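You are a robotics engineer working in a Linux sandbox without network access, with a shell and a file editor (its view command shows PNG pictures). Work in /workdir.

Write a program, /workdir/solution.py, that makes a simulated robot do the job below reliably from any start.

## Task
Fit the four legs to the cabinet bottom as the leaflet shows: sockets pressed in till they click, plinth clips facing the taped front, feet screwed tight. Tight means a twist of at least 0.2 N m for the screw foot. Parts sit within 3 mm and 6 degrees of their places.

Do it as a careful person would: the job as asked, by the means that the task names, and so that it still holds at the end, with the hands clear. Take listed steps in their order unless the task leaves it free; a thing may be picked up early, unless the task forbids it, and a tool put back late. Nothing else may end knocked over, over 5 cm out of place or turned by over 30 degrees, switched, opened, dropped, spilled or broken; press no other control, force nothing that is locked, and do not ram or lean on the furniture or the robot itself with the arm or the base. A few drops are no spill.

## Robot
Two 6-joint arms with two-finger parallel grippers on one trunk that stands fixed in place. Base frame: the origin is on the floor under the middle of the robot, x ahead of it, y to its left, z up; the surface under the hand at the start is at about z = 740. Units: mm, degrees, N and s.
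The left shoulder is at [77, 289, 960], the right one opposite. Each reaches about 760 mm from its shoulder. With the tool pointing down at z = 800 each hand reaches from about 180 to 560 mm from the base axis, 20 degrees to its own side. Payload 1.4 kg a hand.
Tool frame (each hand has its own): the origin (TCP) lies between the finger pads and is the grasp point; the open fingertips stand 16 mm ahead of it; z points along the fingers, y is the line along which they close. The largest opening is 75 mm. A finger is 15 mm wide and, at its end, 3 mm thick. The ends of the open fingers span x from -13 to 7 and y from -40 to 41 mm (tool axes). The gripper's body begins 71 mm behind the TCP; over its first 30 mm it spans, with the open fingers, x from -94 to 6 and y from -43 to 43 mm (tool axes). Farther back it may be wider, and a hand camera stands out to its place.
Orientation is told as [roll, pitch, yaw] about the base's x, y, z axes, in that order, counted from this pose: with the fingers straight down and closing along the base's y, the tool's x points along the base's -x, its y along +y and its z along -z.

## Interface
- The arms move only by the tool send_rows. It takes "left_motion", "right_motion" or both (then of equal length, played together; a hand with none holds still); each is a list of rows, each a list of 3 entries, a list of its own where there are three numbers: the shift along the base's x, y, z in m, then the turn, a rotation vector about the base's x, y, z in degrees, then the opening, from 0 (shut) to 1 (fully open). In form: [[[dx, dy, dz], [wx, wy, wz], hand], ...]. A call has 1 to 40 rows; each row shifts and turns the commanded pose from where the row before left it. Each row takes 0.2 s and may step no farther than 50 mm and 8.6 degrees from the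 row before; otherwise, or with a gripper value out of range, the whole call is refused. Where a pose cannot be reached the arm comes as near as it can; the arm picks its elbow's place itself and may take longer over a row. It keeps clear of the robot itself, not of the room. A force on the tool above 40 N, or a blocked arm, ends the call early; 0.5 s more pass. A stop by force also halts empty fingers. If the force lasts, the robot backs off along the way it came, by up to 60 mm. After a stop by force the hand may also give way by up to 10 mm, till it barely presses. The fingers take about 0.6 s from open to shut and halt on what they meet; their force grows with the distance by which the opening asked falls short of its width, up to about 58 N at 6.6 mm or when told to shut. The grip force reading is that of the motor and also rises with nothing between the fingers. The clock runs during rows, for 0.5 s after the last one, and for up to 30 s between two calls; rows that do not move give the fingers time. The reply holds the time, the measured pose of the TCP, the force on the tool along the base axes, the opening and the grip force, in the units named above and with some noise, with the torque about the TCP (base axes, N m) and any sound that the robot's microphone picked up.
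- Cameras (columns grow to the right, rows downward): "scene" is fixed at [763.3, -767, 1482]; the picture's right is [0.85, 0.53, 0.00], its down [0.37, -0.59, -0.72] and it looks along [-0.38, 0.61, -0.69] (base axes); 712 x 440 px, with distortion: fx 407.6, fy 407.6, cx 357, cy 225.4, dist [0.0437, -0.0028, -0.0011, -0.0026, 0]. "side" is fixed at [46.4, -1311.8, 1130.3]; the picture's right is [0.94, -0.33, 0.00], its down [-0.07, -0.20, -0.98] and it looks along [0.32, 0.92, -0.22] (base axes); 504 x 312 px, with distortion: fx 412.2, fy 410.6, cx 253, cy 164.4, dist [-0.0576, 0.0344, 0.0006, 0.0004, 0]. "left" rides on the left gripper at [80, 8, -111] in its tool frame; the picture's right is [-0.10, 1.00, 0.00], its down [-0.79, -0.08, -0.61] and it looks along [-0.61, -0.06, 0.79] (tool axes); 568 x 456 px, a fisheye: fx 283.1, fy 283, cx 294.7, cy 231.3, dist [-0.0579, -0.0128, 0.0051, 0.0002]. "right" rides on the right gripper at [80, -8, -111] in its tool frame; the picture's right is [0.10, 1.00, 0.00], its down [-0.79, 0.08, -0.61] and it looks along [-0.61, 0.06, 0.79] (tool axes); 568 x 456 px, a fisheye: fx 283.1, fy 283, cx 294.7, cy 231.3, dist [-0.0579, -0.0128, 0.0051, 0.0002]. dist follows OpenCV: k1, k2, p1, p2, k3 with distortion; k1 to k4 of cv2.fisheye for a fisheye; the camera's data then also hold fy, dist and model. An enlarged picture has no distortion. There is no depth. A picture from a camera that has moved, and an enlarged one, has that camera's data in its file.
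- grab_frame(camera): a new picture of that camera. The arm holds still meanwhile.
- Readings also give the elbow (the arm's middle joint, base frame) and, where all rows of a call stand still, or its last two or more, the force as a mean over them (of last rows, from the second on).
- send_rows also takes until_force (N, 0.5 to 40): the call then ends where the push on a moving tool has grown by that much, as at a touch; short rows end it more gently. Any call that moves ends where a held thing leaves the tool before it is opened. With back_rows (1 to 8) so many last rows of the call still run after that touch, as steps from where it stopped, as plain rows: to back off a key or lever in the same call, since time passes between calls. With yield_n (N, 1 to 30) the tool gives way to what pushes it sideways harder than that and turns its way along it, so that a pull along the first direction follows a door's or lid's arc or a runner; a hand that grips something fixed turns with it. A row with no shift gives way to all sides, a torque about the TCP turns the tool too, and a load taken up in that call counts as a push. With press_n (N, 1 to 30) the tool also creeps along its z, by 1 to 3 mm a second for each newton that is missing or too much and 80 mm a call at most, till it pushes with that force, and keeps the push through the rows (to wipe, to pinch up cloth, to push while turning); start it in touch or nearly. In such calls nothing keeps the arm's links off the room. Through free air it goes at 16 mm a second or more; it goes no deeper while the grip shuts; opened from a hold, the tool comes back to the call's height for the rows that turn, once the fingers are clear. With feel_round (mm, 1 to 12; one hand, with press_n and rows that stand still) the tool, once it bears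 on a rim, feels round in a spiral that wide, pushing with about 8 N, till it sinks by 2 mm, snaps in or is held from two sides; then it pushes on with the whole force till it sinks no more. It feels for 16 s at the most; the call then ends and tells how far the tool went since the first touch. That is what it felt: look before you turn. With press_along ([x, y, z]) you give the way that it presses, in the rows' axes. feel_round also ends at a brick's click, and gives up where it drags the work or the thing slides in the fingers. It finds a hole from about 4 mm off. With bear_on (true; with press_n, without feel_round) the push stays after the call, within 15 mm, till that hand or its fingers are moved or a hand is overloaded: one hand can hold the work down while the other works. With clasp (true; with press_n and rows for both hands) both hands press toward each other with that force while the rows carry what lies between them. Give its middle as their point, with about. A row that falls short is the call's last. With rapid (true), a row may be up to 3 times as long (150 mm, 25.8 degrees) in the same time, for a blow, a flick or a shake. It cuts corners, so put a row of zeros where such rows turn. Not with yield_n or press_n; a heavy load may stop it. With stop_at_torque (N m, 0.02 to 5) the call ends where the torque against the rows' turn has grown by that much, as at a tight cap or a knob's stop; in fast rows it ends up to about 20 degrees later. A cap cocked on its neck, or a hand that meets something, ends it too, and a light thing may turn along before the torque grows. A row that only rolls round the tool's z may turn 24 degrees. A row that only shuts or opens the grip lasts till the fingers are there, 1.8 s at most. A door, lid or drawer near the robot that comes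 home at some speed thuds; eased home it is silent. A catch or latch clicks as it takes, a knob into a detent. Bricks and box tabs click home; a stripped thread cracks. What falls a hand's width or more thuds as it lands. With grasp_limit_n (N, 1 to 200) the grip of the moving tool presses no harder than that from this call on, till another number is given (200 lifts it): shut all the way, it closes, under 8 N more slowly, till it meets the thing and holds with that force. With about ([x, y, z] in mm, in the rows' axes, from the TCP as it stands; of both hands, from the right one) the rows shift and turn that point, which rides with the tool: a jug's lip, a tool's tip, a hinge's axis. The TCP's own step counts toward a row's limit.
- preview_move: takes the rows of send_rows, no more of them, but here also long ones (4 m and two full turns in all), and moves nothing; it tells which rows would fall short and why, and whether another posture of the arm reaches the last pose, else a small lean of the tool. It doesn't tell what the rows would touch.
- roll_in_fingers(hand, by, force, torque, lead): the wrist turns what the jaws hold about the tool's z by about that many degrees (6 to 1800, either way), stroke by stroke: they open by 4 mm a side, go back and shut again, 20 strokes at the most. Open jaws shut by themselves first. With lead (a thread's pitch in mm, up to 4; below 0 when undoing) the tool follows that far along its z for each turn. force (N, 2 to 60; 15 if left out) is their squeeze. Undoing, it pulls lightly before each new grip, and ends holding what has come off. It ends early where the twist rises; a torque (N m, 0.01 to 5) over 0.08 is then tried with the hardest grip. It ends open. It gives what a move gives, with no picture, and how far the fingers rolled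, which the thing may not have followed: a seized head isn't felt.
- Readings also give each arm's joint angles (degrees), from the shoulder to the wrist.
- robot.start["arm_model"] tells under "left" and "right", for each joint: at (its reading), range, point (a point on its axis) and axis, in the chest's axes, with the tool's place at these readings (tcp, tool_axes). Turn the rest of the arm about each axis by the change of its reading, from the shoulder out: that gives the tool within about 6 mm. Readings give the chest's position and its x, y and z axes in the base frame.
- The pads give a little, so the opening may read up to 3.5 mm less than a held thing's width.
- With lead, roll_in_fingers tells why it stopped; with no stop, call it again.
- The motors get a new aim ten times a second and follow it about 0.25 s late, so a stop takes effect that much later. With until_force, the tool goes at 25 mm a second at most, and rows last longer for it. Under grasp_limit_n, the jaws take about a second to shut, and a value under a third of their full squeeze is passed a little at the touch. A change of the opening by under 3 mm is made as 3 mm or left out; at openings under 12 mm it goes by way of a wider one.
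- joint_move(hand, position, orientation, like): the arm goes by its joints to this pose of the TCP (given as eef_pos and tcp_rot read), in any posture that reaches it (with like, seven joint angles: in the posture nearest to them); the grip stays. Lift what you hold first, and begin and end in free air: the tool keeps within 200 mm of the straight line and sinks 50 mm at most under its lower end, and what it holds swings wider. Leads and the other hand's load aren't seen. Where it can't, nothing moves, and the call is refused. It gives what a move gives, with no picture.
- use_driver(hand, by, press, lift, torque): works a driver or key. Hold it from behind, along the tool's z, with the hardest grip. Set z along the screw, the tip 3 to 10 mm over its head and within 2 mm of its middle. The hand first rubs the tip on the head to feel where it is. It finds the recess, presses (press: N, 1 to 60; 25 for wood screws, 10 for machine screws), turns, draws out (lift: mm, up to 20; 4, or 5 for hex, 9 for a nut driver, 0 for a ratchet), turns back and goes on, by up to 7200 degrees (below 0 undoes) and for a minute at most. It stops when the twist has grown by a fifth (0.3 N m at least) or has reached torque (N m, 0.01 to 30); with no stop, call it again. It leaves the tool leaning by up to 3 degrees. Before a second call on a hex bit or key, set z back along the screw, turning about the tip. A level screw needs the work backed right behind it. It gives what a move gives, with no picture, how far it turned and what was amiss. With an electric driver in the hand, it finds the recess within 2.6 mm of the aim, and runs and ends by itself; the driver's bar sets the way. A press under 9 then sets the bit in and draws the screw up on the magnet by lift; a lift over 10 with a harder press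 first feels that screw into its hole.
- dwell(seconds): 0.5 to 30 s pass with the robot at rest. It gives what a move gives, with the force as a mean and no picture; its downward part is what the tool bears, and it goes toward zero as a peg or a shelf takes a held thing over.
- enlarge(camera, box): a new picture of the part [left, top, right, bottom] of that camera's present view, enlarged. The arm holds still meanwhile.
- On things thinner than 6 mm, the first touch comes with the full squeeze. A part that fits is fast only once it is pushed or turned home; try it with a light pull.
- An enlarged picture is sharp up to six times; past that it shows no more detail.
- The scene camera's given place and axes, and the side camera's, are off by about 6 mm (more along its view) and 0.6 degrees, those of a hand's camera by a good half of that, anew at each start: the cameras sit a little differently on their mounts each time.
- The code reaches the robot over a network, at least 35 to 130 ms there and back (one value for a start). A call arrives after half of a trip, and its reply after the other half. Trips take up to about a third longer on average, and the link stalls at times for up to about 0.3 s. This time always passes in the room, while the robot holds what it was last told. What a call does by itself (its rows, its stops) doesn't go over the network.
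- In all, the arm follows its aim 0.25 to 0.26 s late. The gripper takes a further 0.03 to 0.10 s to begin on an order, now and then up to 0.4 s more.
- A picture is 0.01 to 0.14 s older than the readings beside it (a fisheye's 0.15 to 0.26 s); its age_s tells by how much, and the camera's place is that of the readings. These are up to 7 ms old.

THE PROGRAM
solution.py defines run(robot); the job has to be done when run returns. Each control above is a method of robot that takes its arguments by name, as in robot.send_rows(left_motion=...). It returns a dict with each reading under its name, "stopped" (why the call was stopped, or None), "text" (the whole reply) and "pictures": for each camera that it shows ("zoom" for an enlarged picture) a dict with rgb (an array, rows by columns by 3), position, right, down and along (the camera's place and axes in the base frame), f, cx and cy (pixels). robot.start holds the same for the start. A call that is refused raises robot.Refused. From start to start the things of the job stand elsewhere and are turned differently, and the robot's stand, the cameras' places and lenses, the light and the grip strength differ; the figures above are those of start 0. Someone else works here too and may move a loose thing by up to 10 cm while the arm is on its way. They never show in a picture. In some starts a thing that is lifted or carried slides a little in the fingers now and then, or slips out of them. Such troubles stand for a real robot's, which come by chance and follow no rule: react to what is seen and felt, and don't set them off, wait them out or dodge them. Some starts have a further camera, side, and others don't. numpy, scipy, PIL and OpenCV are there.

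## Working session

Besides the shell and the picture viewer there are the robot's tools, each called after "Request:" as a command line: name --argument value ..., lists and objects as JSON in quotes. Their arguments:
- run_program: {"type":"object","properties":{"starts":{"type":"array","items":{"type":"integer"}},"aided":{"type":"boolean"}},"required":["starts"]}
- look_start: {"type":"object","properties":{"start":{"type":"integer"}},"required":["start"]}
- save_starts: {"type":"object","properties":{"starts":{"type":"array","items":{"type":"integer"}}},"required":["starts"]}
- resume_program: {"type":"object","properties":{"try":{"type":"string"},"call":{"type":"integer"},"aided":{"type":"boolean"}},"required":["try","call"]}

Start 0 reads:
t: 0.0
left_eef_pos: [318.4, 105.1, 960.9]
left_tcp_rot: [0.3, -0.2, 0.0]
left_ft_force: [-0.3, -0.1, 0.2]
left_ft_torque: [0.02, 0.01, 0.0]
left_gripper_width: 75.0
left_grip_force: 0.0
left_joint angles: [32.9, 19.3, 0.0, 86.2, 74.5, 90.4, 33.0]
left_elbow: [149.9, 242.2, 1208.9]
right_eef_pos: [251.7, -475.0, 998.4]
right_tcp_rot: [-1.0, 0.5, -0.1]
right_ft_force: [-0.1, -0.1, -1.3]
right_ft_torque: [-0.05, 0.03, -0.03]
right_gripper_width: 75.0
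right_grip_force: 0.2
right_joint angles: [-35.9, 4.5, 0.0, 95.8, 79.5, 91.1, -35.9]
right_elbow: [93.1, -324.0, 1223.0]
chest position: [-0.1, -0.0, 960.0]
chest axes: [[1.0, -0.0002, 0.0], [0.0002, 1.0, 0.0], [0.0, 0.0, 1.0]]
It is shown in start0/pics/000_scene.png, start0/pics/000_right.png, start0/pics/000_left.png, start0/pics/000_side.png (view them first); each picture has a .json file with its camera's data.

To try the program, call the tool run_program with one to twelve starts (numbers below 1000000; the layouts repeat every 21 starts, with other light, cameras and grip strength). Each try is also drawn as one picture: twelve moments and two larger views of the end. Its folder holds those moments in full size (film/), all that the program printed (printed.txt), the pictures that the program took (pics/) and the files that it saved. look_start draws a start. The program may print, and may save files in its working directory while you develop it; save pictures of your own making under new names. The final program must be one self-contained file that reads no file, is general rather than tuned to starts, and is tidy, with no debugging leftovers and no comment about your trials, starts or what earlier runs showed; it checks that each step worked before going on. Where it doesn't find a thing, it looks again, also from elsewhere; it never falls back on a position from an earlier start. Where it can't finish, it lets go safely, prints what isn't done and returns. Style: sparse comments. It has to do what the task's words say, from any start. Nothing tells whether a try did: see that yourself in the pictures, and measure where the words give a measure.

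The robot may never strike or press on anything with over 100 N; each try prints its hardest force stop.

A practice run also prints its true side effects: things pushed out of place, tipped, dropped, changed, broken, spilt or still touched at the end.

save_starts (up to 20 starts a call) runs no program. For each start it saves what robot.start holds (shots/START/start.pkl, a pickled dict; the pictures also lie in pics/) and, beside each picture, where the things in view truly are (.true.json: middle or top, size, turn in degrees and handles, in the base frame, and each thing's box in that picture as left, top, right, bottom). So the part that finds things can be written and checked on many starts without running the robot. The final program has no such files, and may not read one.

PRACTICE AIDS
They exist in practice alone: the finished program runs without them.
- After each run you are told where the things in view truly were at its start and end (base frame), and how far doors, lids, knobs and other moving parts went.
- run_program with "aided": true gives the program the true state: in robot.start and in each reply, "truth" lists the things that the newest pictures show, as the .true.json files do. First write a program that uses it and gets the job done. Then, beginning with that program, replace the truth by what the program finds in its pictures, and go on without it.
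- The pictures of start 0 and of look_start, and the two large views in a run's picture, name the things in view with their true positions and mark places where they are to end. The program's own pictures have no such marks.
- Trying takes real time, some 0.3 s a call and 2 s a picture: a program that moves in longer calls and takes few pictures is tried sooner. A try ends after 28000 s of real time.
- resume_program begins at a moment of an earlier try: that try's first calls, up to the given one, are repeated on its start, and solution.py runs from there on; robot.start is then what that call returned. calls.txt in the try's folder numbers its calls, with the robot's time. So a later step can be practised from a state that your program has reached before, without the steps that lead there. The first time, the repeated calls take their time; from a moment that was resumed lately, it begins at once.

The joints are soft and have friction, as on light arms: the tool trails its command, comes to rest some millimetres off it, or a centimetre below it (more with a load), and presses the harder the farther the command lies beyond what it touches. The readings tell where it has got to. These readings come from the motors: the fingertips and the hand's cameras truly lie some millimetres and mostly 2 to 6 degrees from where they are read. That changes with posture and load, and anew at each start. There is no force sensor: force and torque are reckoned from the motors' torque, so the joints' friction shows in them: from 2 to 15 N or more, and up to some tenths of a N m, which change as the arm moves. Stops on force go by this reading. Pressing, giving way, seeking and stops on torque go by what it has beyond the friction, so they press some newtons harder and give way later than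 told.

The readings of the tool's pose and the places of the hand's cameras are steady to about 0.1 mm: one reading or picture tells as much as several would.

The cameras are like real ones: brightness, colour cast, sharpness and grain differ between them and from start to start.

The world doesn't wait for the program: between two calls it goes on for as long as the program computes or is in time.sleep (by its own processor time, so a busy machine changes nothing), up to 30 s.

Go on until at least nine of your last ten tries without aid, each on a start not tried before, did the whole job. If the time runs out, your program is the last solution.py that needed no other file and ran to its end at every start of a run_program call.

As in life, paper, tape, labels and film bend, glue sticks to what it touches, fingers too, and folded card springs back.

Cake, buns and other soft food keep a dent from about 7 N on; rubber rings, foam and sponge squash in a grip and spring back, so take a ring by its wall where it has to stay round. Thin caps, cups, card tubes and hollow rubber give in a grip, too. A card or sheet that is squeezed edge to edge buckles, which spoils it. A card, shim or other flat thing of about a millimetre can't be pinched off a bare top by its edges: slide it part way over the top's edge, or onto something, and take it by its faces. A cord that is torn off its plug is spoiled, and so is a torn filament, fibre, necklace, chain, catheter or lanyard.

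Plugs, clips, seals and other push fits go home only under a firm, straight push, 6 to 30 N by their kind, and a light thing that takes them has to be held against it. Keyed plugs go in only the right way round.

```bash
cd /workdir; ls -laR . | head -60; cat start0/pics/*.json; python3 -V; nproc; free -g
```

```text
.:
total 16
drwxr-xr-x  4 agent agent 4096 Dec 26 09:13 .
drwxr-xr-x 22 root  root  4096 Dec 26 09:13 ..
drwxr-xr-x  2 agent agent 4096 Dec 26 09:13 pics
drwxr-xr-x  3 agent agent 4096 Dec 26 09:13 start0

./pics:
total 8
drwxr-xr-x 2 agent agent 4096 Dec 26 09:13 .
drwxr-xr-x 4 agent agent 4096 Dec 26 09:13 ..

./start0:
total 12
drwxr-xr-x 3 agent agent 4096 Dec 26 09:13 .
drwxr-xr-x 4 agent agent 4096 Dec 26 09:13 ..
drwxr-xr-x 2 agent agent 4096 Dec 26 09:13 pics

./start0/pics:
total 1460
drwxr-xr-x 2 agent agent   4096 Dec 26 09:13 .
drwxr-xr-x 3 agent agent   4096 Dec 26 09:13 ..
-rw-r--r-- 1 agent agent    273 Jan  1  1970 000_left.json
-rw-r--r-- 1 agent agent 375339 Jan  1  1970 000_left.png
-rw-r--r-- 1 agent agent    275 Jan  1  1970 000_right.json
-rw-r--r-- 1 agent agent 369934 Jan  1  1970 000_right.png
-rw-r--r-- 1 agent agent    276 Jan  1  1970 000_scene.json
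-rw-r--r-- 1 agent agent 469339 Jan  1  1970 000_scene.png
-rw-r--r-- 1 agent agent    275 Jan  1  1970 000_side.json
-rw-r--r-- 1 agent agent 246821 Jan  1  1970 000_side.png
{"position": [237.7, 113.4, 1070.4], "right": [0.0976, 0.9952, 0.0055], "down": [0.7843, -0.0804, 0.6151], "along": [0.6126, -0.0557, -0.7885], "f": 283.1, "cx": 294.7, "cy": 231.3, "fy": 283.0, "dist": [-0.0579, -0.0128, 0.0051, 0.0002], "model": "fisheye", "age_s": 0.23}{"position": [172.9, -482.0, 1109.9], "right": [-0.0955, 0.9953, -0.0171], "down": [0.7918, 0.0865, 0.6047], "along": [0.6032, 0.0442, -0.7963], "f": 283.1, "cx": 294.7, "cy": 231.3, "fy": 283.0, "dist": [-0.0579, -0.0128, 0.0051, 0.0002], "model": "fisheye", "age_s": 0.208}{"position": [763.3, -767.0, 1482.0], "right": [0.8503, 0.5264, 0.0], "down": [0.3655, -0.5904, -0.7196], "along": [-0.3788, 0.6119, -0.6944], "f": 407.6, "cx": 357.0, "cy": 225.4, "fy": 407.6, "dist": [0.0437, -0.0028, -0.0011, -0.0026, 0], "model": "radial", "age_s": 0.034}{"position": [46.4, -1311.8, 1130.3], "right": [0.9438, -0.3306, 0.0], "down": [-0.0712, -0.2033, -0.9765], "along": [0.3228, 0.9216, -0.2154], "f": 412.2, "cx": 253.0, "cy": 164.4, "fy": 410.6, "dist": [-0.0576, 0.0344, 0.0006, 0.0004, 0], "model": "radial", "age_s": 0.054}Python 3.13.15
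2
               total        used        free      shared  buff/cache   available
Mem:               3           0           3           0           0           3
Swap:              0           0           0
```

View /workdir/start0/pics/000_scene.png

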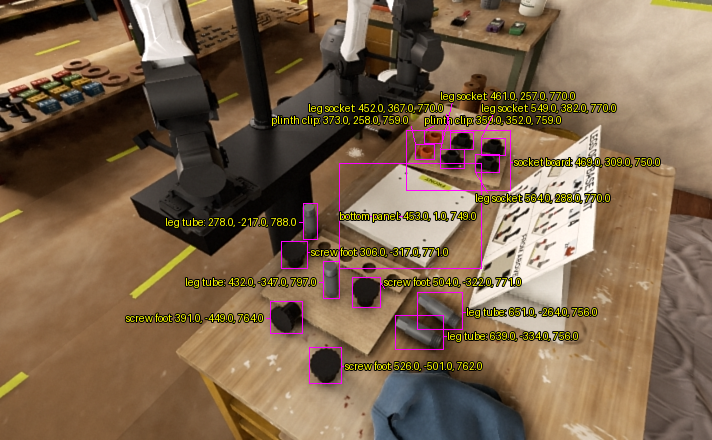

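View /workdir/start0/pics/000_right.png

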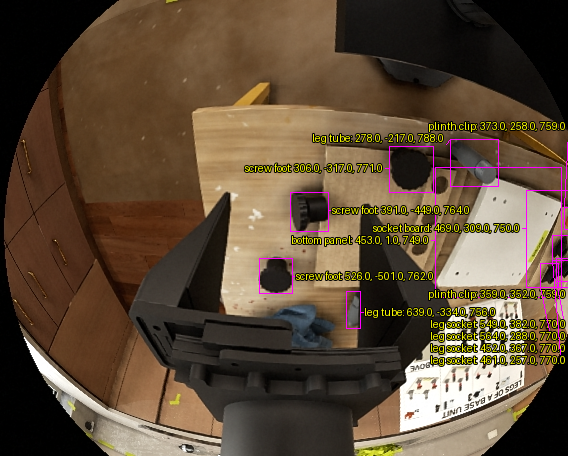

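View /workdir/start0/pics/000_left.png

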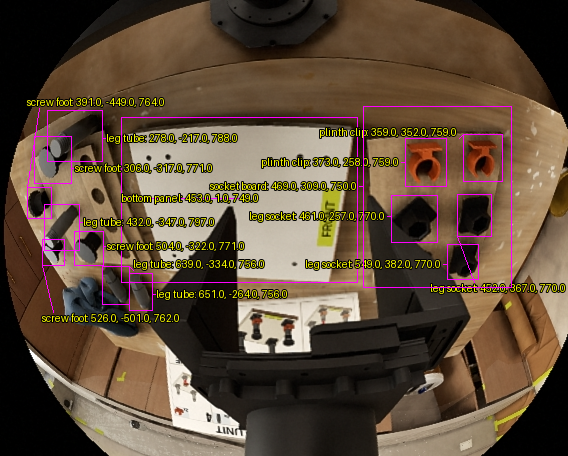

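View /workdir/start0/pics/000_side.png

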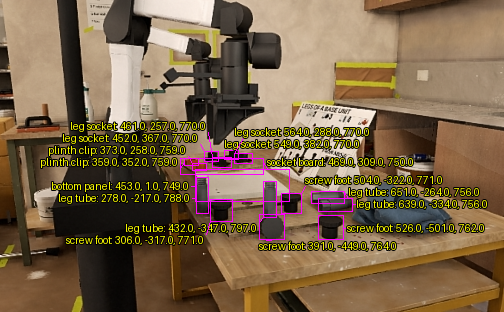

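Request:
save_starts --starts '[0,1,2,3,4,5,6,7,8,9,10,11,12,13,14,15,16,17,18,19]'

```text
shots/0: start.pkl, pics/000_scene.true.json, pics/000_right.true.json, pics/000_left.true.json, pics/000_side.true.json
shots/1: start.pkl, pics/000_scene.true.json, pics/000_right.true.json, pics/000_left.true.json, pics/000_side.true.json
shots/2: start.pkl, pics/000_scene.true.json, pics/000_right.true.json, pics/000_left.true.json, pics/000_side.true.json
shots/3: start.pkl, pics/000_scene.true.json, pics/000_right.true.json, pics/000_left.true.json, pics/000_side.true.json
shots/4: start.pkl, pics/000_scene.true.json, pics/000_right.true.json, pics/000_left.true.json, pics/000_side.true.json
shots/5: start.pkl, pics/000_scene.true.json, pics/000_right.true.json, pics/000_left.true.json, pics/000_side.true.json
shots/6: start.pkl, pics/000_scene.true.json, pics/000_right.true.json, pics/000_left.true.json, pics/000_side.true.json
shots/7: start.pkl, pics/000_scene.true.json, pics/000_right.true.json, pics/000_left.true.json, pics/000_side.true.json
shots/8: start.pkl, pics/000_scene.true.json, pics/000_right.true.json, pics/000_left.true.json, pics/000_side.true.json
shots/9: start.pkl, pics/000_scene.true.json, pics/000_right.true.json, pics/000_left.true.json, pics/000_side.true.json
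shots/10: start.pkl, pics/000_scene.true.json, pics/000_right.true.json, pics/000_left.true.json, pics/000_side.true.json
shots/11: start.pkl, pics/000_scene.true.json, pics/000_right.true.json, pics/000_left.true.json, pics/000_side.true.json
shots/12: start.pkl, pics/000_scene.true.json, pics/000_right.true.json, pics/000_left.true.json, pics/000_side.true.json
shots/13: start.pkl, pics/000_scene.true.json, pics/000_right.true.json, pics/000_left.true.json, pics/000_side.true.json
shots/14: start.pkl, pics/000_scene.true.json, pics/000_right.true.json, pics/000_left.true.json, pics/000_side.true.json
shots/15: start.pkl, pics/000_scene.true.json, pics/000_right.true.json, pics/000_left.true.json, pics/000_side.true.json
shots/16: start.pkl, pics/000_scene.true.json, pics/000_right.true.json, pics/000_left.true.json, pics/000_side.true.json
shots/17: start.pkl, pics/000_scene.true.json, pics/000_right.true.json, pics/000_left.true.json, pics/000_side.true.json
shots/18: start.pkl, pics/000_scene.true.json, pics/000_right.true.json, pics/000_left.true.json, pics/000_side.true.json
shots/19: start.pkl, pics/000_scene.true.json, pics/000_right.true.json, pics/000_left.true.json, pics/000_side.true.json
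```

```bash
cd /workdir; ls -R shots | head -30; cat shots/0/pics/*scene*.true.json; python3 -c "
import pickle
d=pickle.load(open('shots/0/start.pkl','rb'))
for k,v in d.items():
    if k=='pictures':
        for c,p in v.items(): print(c,{a:(b if a!='rgb' else b.shape) for a,b in p.items()})
    else: print(k,v)
"; pip list 2>/dev/null
```

```text
shots:
0
1
10
11
12
13
14
15
16
17
18
19
2
3
4
5
6
7
8
9

shots/0:
pics
start.pkl

shots/0/pics:
000_left.json
000_left.png
000_left.true.json
{"time_s": 0.0, "things": [{"name": "bottom panel", "centre": [453.0, 1.0, 749.0], "size": [264.0, 300.0, 18.0], "yaw": 175.0, "tilt": 0, "foot_top_z": [740.0, 758.0], "box": [339, 163, 481, 268]}, {"name": "leg tube", "centre": [432.0, -347.0, 797.0], "size": [32.0, 32.0, 96.0], "yaw": -41.0, "tilt": 0, "foot_top_z": [749.0, 845.0], "box": [323, 261, 339, 298]}, {"name": "leg tube", "centre": [278.0, -217.0, 788.0], "size": [32.0, 32.0, 96.0], "yaw": -80.0, "tilt": 0, "foot_top_z": [740.0, 836.0], "box": [303, 203, 317, 239]}, {"name": "leg tube", "centre": [639.0, -334.0, 756.0], "size": [32.0, 32.0, 96.0], "yaw": -91.0, "tilt": 90, "foot_top_z": [738.0, 774.0], "box": [395, 315, 443, 349]}, {"name": "leg tube", "centre": [651.0, -264.0, 756.0], "size": [32.0, 32.0, 96.0], "yaw": 79.0, "tilt": 90, "foot_top_z": [734.0, 777.0], "box": [417, 292, 462, 329]}, {"name": "plinth clip", "centre": [359.0, 352.0, 759.0], "size": [44.0, 52.0, 20.0], "yaw": -81.0, "tilt": 0, "foot_top_z": [749.0, 769.0], "box": [424, 130, 442, 143]}, {"name": "plinth clip", "centre": [373.0, 258.0, 759.0], "size": [44.0, 52.0, 20.0], "yaw": -81.0, "tilt": 0, "foot_top_z": [749.0, 769.0], "box": [415, 144, 434, 159]}, {"name": "leg socket", "centre": [549.0, 382.0, 770.0], "size": [52.0, 66.0, 38.0], "yaw": -81.0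, "tilt": 0, "foot_top_z": [751.0, 788.0], "box": [481, 138, 505, 155]}, {"name": "leg socket", "centre": [564.0, 288.0, 770.0], "size": [52.0, 66.0, 38.0], "yaw": -81.0, "tilt": 0, "foot_top_z": [751.0, 788.0], "box": [475, 154, 499, 172]}, {"name": "leg socket", "centre": [452.0, 367.0, 770.0], "size": [52.0, 66.0, 38.0], "yaw": -81.0, "tilt": 0, "foot_top_z": [751.0, 788.0], "box": [450, 132, 473, 149]}, {"name": "leg socket", "centre": [461.0, 257.0, 770.0], "size": [52.0, 66.0, 38.0], "yaw": 50.0, "tilt": 0, "foot_top_z": [751.0, 788.0], "box": [440, 149, 464, 168]}, {"name": "screw foot", "centre": [306.0, -317.0, 771.0], "size": [58.0, 58.0, 44.0], "yaw": 141.0, "tilt": 0, "foot_top_z": [749.0, 793.0], "box": [281, 241, 307, 268]}, {"name": "screw foot", "centre": [391.0, -449.0, 764.0], "size": [58.0, 58.0, 44.0], "yaw": -176.0, "tilt": 75, "foot_top_z": [724.0, 804.0], "box": [270, 301, 302, 333]}, {"name": "screw foot", "centre": [504.0, -322.0, 771.0], "size": [58.0, 58.0, 44.0], "yaw": 105.0, "tilt": 0, "foot_top_z": [749.0, 793.0], "box": [352, 277, 380, 307]}, {"name": "screw foot", "centre": [526.0, -501.0, 762.0], "size": [58.0, 58.0, 44.0], "yaw": -140.0, "tilt": 0, "foot_top_z": [740.0, 784.0], "box": [309, 347, 341, 383]}, {"name": "socket board", "centre": [469.0, 309.0, 750.0], "size": [220.0, 280.0, 21.0], "yaw": -81.0, "tilt": 0, "foot_top_z": [740.0, 761.0], "box": [406, 130, 510, 190]}]}stopped None
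text t: 0.0
left_eef_pos: [318.4, 105.1, 960.9]
left_tcp_rot: [0.3, -0.2, 0.0]
left_ft_force: [-0.3, -0.1, 0.2]
left_ft_torque: [0.02, 0.01, 0.0]
left_gripper_width: 75.0
left_grip_force: 0.0
left_joint angles: [32.9, 19.3, 0.0, 86.2, 74.5, 90.4, 33.0]
left_elbow: [149.9, 242.2, 1208.9]
right_eef_pos: [251.7, -475.0, 998.4]
right_tcp_rot: [-1.0, 0.5, -0.1]
right_ft_force: [-0.1, -0.1, -1.3]
right_ft_torque: [-0.05, 0.03, -0.03]
right_gripper_width: 75.0
right_grip_force: 0.2
right_joint angles: [-35.9, 4.5, 0.0, 95.8, 79.5, 91.1, -35.9]
right_elbow: [93.1, -324.0, 1223.0]
chest position: [-0.1, -0.0, 960.0]
chest axes: [[1.0, -0.0002, 0.0], [0.0002, 1.0, 0.0], [0.0, 0.0, 1.0]]
t 0.0
left_eef_pos [318.4, 105.1, 960.9]
left_tcp_rot [0.3, -0.2, 0.0]
left_ft_force [-0.3, -0.1, 0.2]
left_ft_torque [0.02, 0.01, 0.0]
left_gripper_width 75.0
left_grip_force 0.0
left_joint angles [32.9, 19.3, 0.0, 86.2, 74.5, 90.4, 33.0]
left_elbow [149.9, 242.2, 1208.9]
right_eef_pos [251.7, -475.0, 998.4]
right_tcp_rot [-1.0, 0.5, -0.1]
right_ft_force [-0.1, -0.1, -1.3]
right_ft_torque [-0.05, 0.03, -0.03]
right_gripper_width 75.0
right_grip_force 0.2
right_joint angles [-35.9, 4.5, 0.0, 95.8, 79.5, 91.1, -35.9]
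right_elbow [93.1, -324.0, 1223.0]
chest position [-0.1, -0.0, 960.0]
chest axes [[1.0, -0.0002, 0.0], [0.0002, 1.0, 0.0], [0.0, 0.0, 1.0]]
scene {'position': array([ 763.3, -767. , 1482. ]), 'right': array([0.8503, 0.5264, 0.    ]), 'down': array([ 0.3655, -0.5904, -0.7196]), 'along': array([-0.3788,  0.6119, -0.6944]), 'f': 407.6, 'cx': 357.0, 'cy': 225.4, 'fy': 407.6, 'dist': array([ 0.0437, -0.0028, -0.0011, -0.0026,  0.    ]), 'model': 'radial', 'age_s': 0.034, 'rgb': (440, 712, 3)}
right {'position': array([ 172.9, -482. , 1109.9]), 'right': array([-0.0955,  0.9953, -0.0171]), 'down': array([0.7918, 0.0865, 0.6047]), 'along': array([ 0.6032,  0.0442, -0.7963]), 'f': 283.1, 'cx': 294.7, 'cy': 231.3, 'fy': 283.0, 'dist': array([-0.0579, -0.0128,  0.0051,  0.0002]), 'model': 'fisheye', 'age_s': 0.208, 'rgb': (456, 568, 3)}
left {'position': array([ 237.7,  113.4, 1070.4]), 'right': array([0.0976, 0.9952, 0.0055]), 'down': array([ 0.7843, -0.0804,  0.6151]), 'along': array([ 0.6126, -0.0557, -0.7885]), 'f': 283.1, 'cx': 294.7, 'cy': 231.3, 'fy': 283.0, 'dist': array([-0.0579, -0.0128,  0.0051,  0.0002]), 'model': 'fisheye', 'age_s': 0.23, 'rgb': (456, 568, 3)}
side {'position': array([   46.4, -1311.8,  1130.3]), 'right': array([ 0.9438, -0.3306,  0.    ]), 'down': array([-0.0712, -0.2033, -0.9765]), 'along': array([ 0.3228,  0.9216, -0.2154]), 'f': 412.2, 'cx': 253.0, 'cy': 164.4, 'fy': 410.6, 'dist': array([-0.0576,  0.0344,  0.0006,  0.0004,  0.    ]), 'model': 'radial', 'age_s': 0.054, 'rgb': (312, 504, 3)}
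arm_model {'left': {'at': [32.94, 19.33, 0.0, 86.19, 74.46, 90.35, 32.99], 'range': [[-148.0, 173.0], [-88.0, 118.0], [0.0, 0.0], [2.0, 175.0], [-88.0, 88.0], [2.0, 178.0], [-118.0, 118.0]], 'point': [[60.0, 300.0, -40.9], [76.8, 289.1, 0.0], [76.8, 289.1, 0.0], [150.1, 241.6, 249.1], [361.7, 104.5, 241.4], [394.9, 83.0, 167.4], [361.8, 104.7, 132.1]], 'axis': [[0.0, 0.0, -1.0], [0.5438, 0.8392, 0.0], [0.0, 0.0, 0.0], [0.5438, 0.8392, 0.0], [0.5438, 0.8392, 0.0], [0.8392, -0.5438, 0.0003], [-0.0036, -0.005, 1.0]], 'slides': [False, False, False, False, False, False, False], 'tcp': [318.3, 105.3, 0.9], 'tool_axes': [[-1.0, -0.0008, -0.0036], [-0.0008, 1.0, 0.005], [0.0036, 0.005, -1.0]]}, 'right': {'at': [-35.93, 4.55, 0.0, 95.76, 79.46, 91.12, -35.9], 'range': [[-148.0, 173.0], [-88.0, 118.0], [0.0, 0.0], [2.0, 175.0], [-88.0, 88.0], [2.0, 178.0], [-118.0, 118.0]], 'point': [[60.0, -300.0, -40.9], [76.2, -311.7, 0.0], [76.2, -311.7, 0.0], [93.2, -324.0, 263.2], [297.0, -471.7, 278.4], [329.2, -495.1, 204.5], [297.0, -472.6, 169.1]], 'axis': [[0.0, 0.0, 1.0], [0.5868, 0.8097, 0.0], [0.0, 0.0, 0.0], [0.5868, 0.8097, 0.0], [0.5868, 0.8097, 0.0], [-0.8097, 0.5868, -0.004], [-0.0082, -0.0181, -0.9998]], 'slides': [False, False, False, False, False, False, False], 'tcp': [251.9, -474.9, 38.4], 'tool_axes': [[-1.0, 0.0007, 0.0082], [0.0005, 0.9998, -0.0181], [-0.0082, -0.0181, -0.9998]]}}
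```

```bash
cd /workdir; python3 -c "
import numpy, scipy, cv2, PIL; print(numpy.__version__, scipy.__version__, cv2.__version__, PIL.__version__)
import importlib
for m in ['matplotlib','sklearn','skimage','torch','numba']:
    try: importlib.import_module(m); print(m,'ok')
    except Exception as e: print(m,'no')
"; which gcc g++ cc; mkdir -p v tools
cat > tools/mont.py <<'E'
import sys,cv2,numpy as np
def mont(files,cols,out,scale=1.0):
    ims=[cv2.imread(f) if isinstance(f,str) else f for f in files]
    ims=[i for i in ims if i is not None]
    ims=[cv2.resize(i,None,fx=scale,fy=scale,interpolation=cv2.INTER_CUBIC if scale>1 else cv2.INTER_AREA) for i in ims]
    h=max(i.shape[0] for i in ims); w=max(i.shape[1] for i in ims)
    rows=(len(ims)+cols-1)//cols
    M=np.zeros((rows*h,cols*w,3),np.uint8)
    for k,i in enumerate(ims):
        M[k//cols*h:k//cols*h+i.shape[0],k%cols*w:k%cols*w+i.shape[1]]=i
    cv2.imwrite(out,M)
if __name__=='__main__':
    mont(sys.argv[4:],int(sys.argv[2]),sys.argv[1],float(sys.argv[3]))
E
python3 tools/mont.py v/a.png 3 0.9 shots/{0,1,2,3,4,5,6,7,8}/pics/000_scene.png
cat > solution.py <<'E'
def run(robot):
    print([a for a in dir(robot) if not a.startswith('_')])
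    r=robot.enlarge(camera='scene',box=[450,110,650,330])
    print(r['text'])
    r=robot.enlarge(camera='scene',box=[400,115,520,195])
    r=robot.enlarge(camera='scene',box=[260,195,470,390])
    r=robot.enlarge(camera='left',box=[380,110,520,290])
    r=robot.enlarge(camera='left',box=[120,110,360,290])
    print({k:v for k,v in r['pictures']['zoom'].items() if k!='rgb'}, r['pictures']['zoom']['rgb'].shape)
    import numpy as np
    r=robot.send_rows(left_motion=[[[0,0,0.005],[0,-4,0],1]]*10)
    print(r['text'], r.keys(), r['pictures'].keys())
    r=robot.grab_frame(camera='left')
    r=robot.enlarge(camera='left',box=[150,100,430,330])
E
```

```text
2.3.5 1.16.1 4.12.0 12.3.0
matplotlib no
sklearn no
skimage no
torch no
numba nowhich: no gcc in (/usr/local/sbin:/usr/local/bin:/usr/sbin:/usr/bin:/sbin:/bin)
which: no g++ in (/usr/local/sbin:/usr/local/bin:/usr/sbin:/usr/bin:/sbin:/bin)
which: no cc in (/usr/local/sbin:/usr/local/bin:/usr/sbin:/usr/bin:/sbin:/bin)
```

View /workdir/v/a.png

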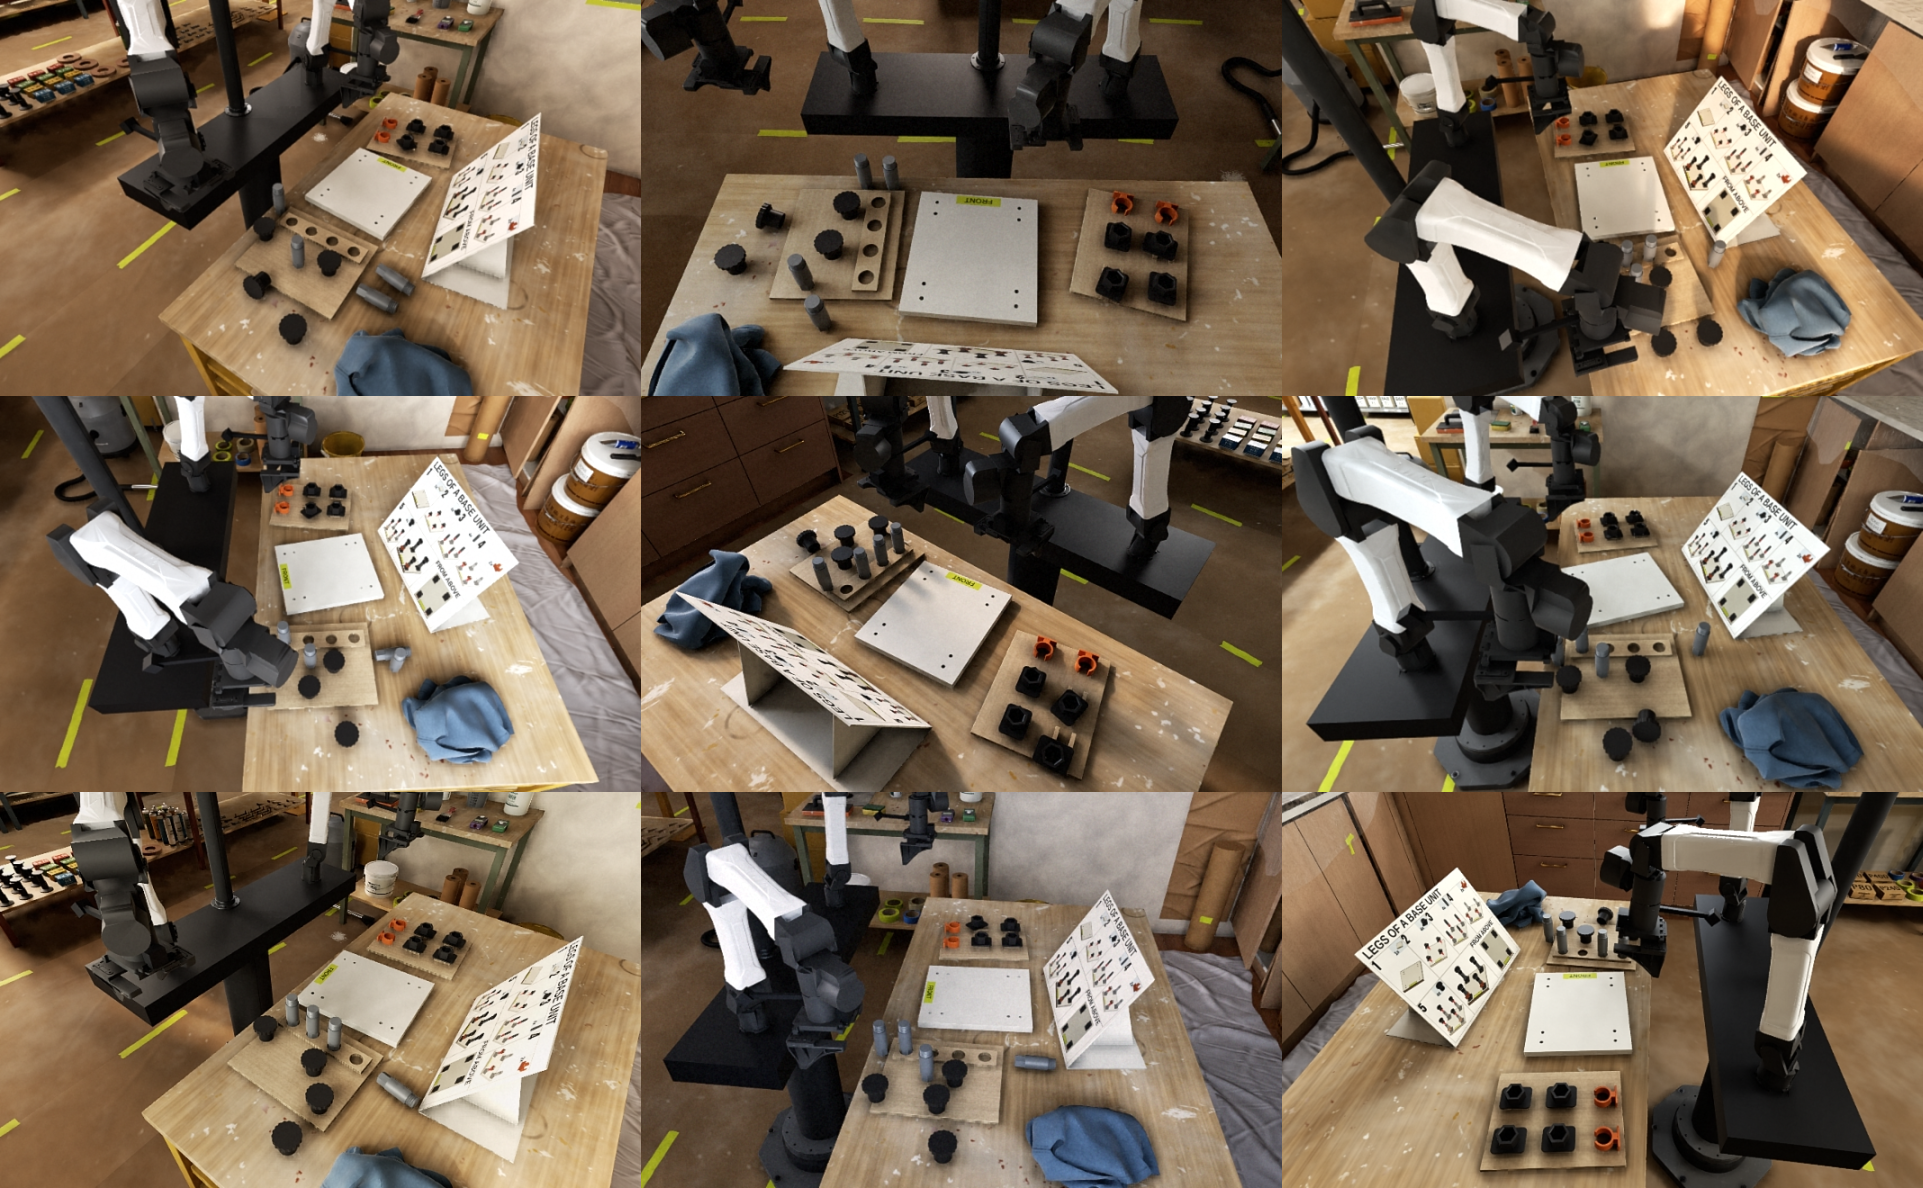

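Request:
run_program --starts '[0]' --aided true

```text
start 0: the program ran to its end; ended at 3 s after 8 calls; force stops 0; side effects: none; picture: runs/002_start0/film.png
truly, at the start (base frame, mm): bottom panel middle [453.0, 1.0, 749.0], turned 175.0 degrees; leg tube middle [432.0, -347.0, 797.0], turned -41.0 degrees; leg tube middle [278.0, -217.0, 788.0], turned -80.0 degrees; leg tube middle [639.0, -334.0, 756.0], turned -91.0 degrees; leg tube middle [651.0, -264.0, 756.0], turned 79.0 degrees; plinth clip middle [359.0, 352.0, 759.0], turned -81.0 degrees; plinth clip middle [373.0, 258.0, 759.0], turned -81.0 degrees; leg socket middle [549.0, 382.0, 770.0], turned -81.0 degrees; leg socket middle [564.0, 288.0, 770.0], turned -81.0 degrees; leg socket middle [452.0, 367.0, 770.0], turned -81.0 degrees; leg socket middle [461.0, 257.0, 770.0], turned 50.0 degrees; screw foot middle [306.0, -317.0, 771.0], turned 141.0 degrees; screw foot middle [391.0, -449.0, 764.0], turned -176.0 degrees; screw foot middle [504.0, -322.0, 771.0], turned 105.0 degrees; screw foot middle [526.0, -501.0, 762.0], turned -140.0 degrees; socket board middle [469.0, 309.0, 750.0], turned -81.0 degrees
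truly, at the end (base frame, mm): bottom panel middle [453.0, 1.0, 749.0], turned 175.0 degrees; leg tube middle [432.0, -347.0, 797.0], turned -41.0 degrees; leg tube middle [278.0, -217.0, 788.0], turned -80.0 degrees; leg tube middle [639.0, -334.0, 756.0], turned -91.0 degrees; leg tube middle [651.0, -264.0, 756.0], turned 79.0 degrees; plinth clip middle [359.0, 352.0, 759.0], turned -81.0 degrees; plinth clip middle [373.0, 258.0, 759.0], turned -81.0 degrees; leg socket middle [549.0, 382.0, 770.0], turned -81.0 degrees; leg socket middle [564.0, 288.0, 770.0], turned -81.0 degrees; leg socket middle [452.0, 367.0, 770.0], turned -81.0 degrees; leg socket middle [461.0, 257.0, 770.0], turned 50.0 degrees; screw foot middle [306.0, -317.0, 771.0], turned 141.0 degrees; screw foot middle [391.0, -449.0, 764.0], turned -176.0 degrees; screw foot middle [504.0, -322.0, 771.0], turned 105.0 degrees; screw foot middle [526.0, -501.0, 762.0], turned -140.0 degrees; leg board middle [435.0, -310.0, 749.0], turned -90.0 degrees
['Refused', 'start']
2.02 times; it has an f, cx and cy of its own
{'position': array([ 237.8,  113.5, 1070.4]), 'right': array([0.097 , 0.9953, 0.0056]), 'down': array([ 0.7843, -0.0799,  0.6151]), 'along': array([ 0.6127, -0.0552, -0.7884]), 'f': 530.7, 'cx': 432.4, 'cy': 367.2, 'age_s': 0.216} (568, 568, 3)
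t: 2.9
left_eef_pos: [318.3, 105.1, 1010.5]
left_tcp_rot: [0.4, -39.8, -0.1]
left_ft_force: [1.6, -1.7, 1.5]
left_ft_torque: [-0.01, 0.03, -0.09]
left_gripper_width: 75.0
left_grip_force: 0.1
left_joint angles: [46.6, -8.4, 0.0, 110.0, 48.9, 117.9, 39.1]
left_elbow: [47.1, 313.9, 1221.1]
right_eef_pos: [251.8, -475.0, 998.4]
right_tcp_rot: [-1.1, 0.5, 0.0]
right_ft_force: [0.2, -0.5, -0.3]
right_ft_torque: [-0.01, 0.0, -0.02]
right_gripper_width: 75.0
right_grip_force: 0.1
right_joint angles: [-35.9, 4.5, 0.0, 95.8, 79.5, 91.1, -35.9]
right_elbow: [93.1, -324.0, 1223.0]
left joints allow a turn about the tool's z of: [170.0, -80.0]
chest position: [-0.1, -0.0, 960.0]
chest axes: [[1.0, 0.0, 0.0], [0.0, 1.0, 0.0], [0.0, 0.0, 1.0]] dict_keys(['stopped', 'text', 't', 'left_eef_pos', 'left_tcp_rot', 'left_ft_force', 'left_ft_torque', 'left_gripper_width', 'left_grip_force', 'left_joint angles', 'left_elbow', 'right_eef_pos', 'right_tcp_rot', 'right_ft_force', 'right_ft_torque', 'right_gripper_width', 'right_grip_force', 'right_joint angles', 'right_elbow', "left joints allow a turn about the tool's z of", 'chest position', 'chest axes', 'truth', 'pictures']) dict_keys([])
```

```bash
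cd /workdir; ls -R runs/002_start0; cat runs/002_start0/calls.txt; python3 tools/mont.py v/a.png 3 1 runs/002_start0/pics/*zoom*.png
```

```text
runs/002_start0:
calls.txt
film
film.png
pics
printed.txt
solution.py

runs/002_start0/film:
00_0s.png
01_0s.png
02_0s.png
03_0s.png
04_0s.png
05_0s.png
06_3s.png
07_3s.png
08_3s.png
09_3s.png
10_3s.png
11_3s.png

runs/002_start0/pics:
000_left.json
000_left.png
000_right.json
000_right.png
000_scene.json
000_scene.png
000_side.json
000_side.png
001_zoom.json
001_zoom.png
002_zoom.json
002_zoom.png
003_zoom.json
003_zoom.png
004_zoom.json
004_zoom.png
005_zoom.json
005_zoom.png
007_left.json
007_left.png
008_zoom.json
008_zoom.png
1 0.1 s enlarge
2 0.1 s enlarge
3 0.2 s enlarge
4 0.3 s enlarge
5 0.3 s enlarge
6 2.9 s send_rows
7 2.9 s grab_frame
8 3.0 s enlarge
```

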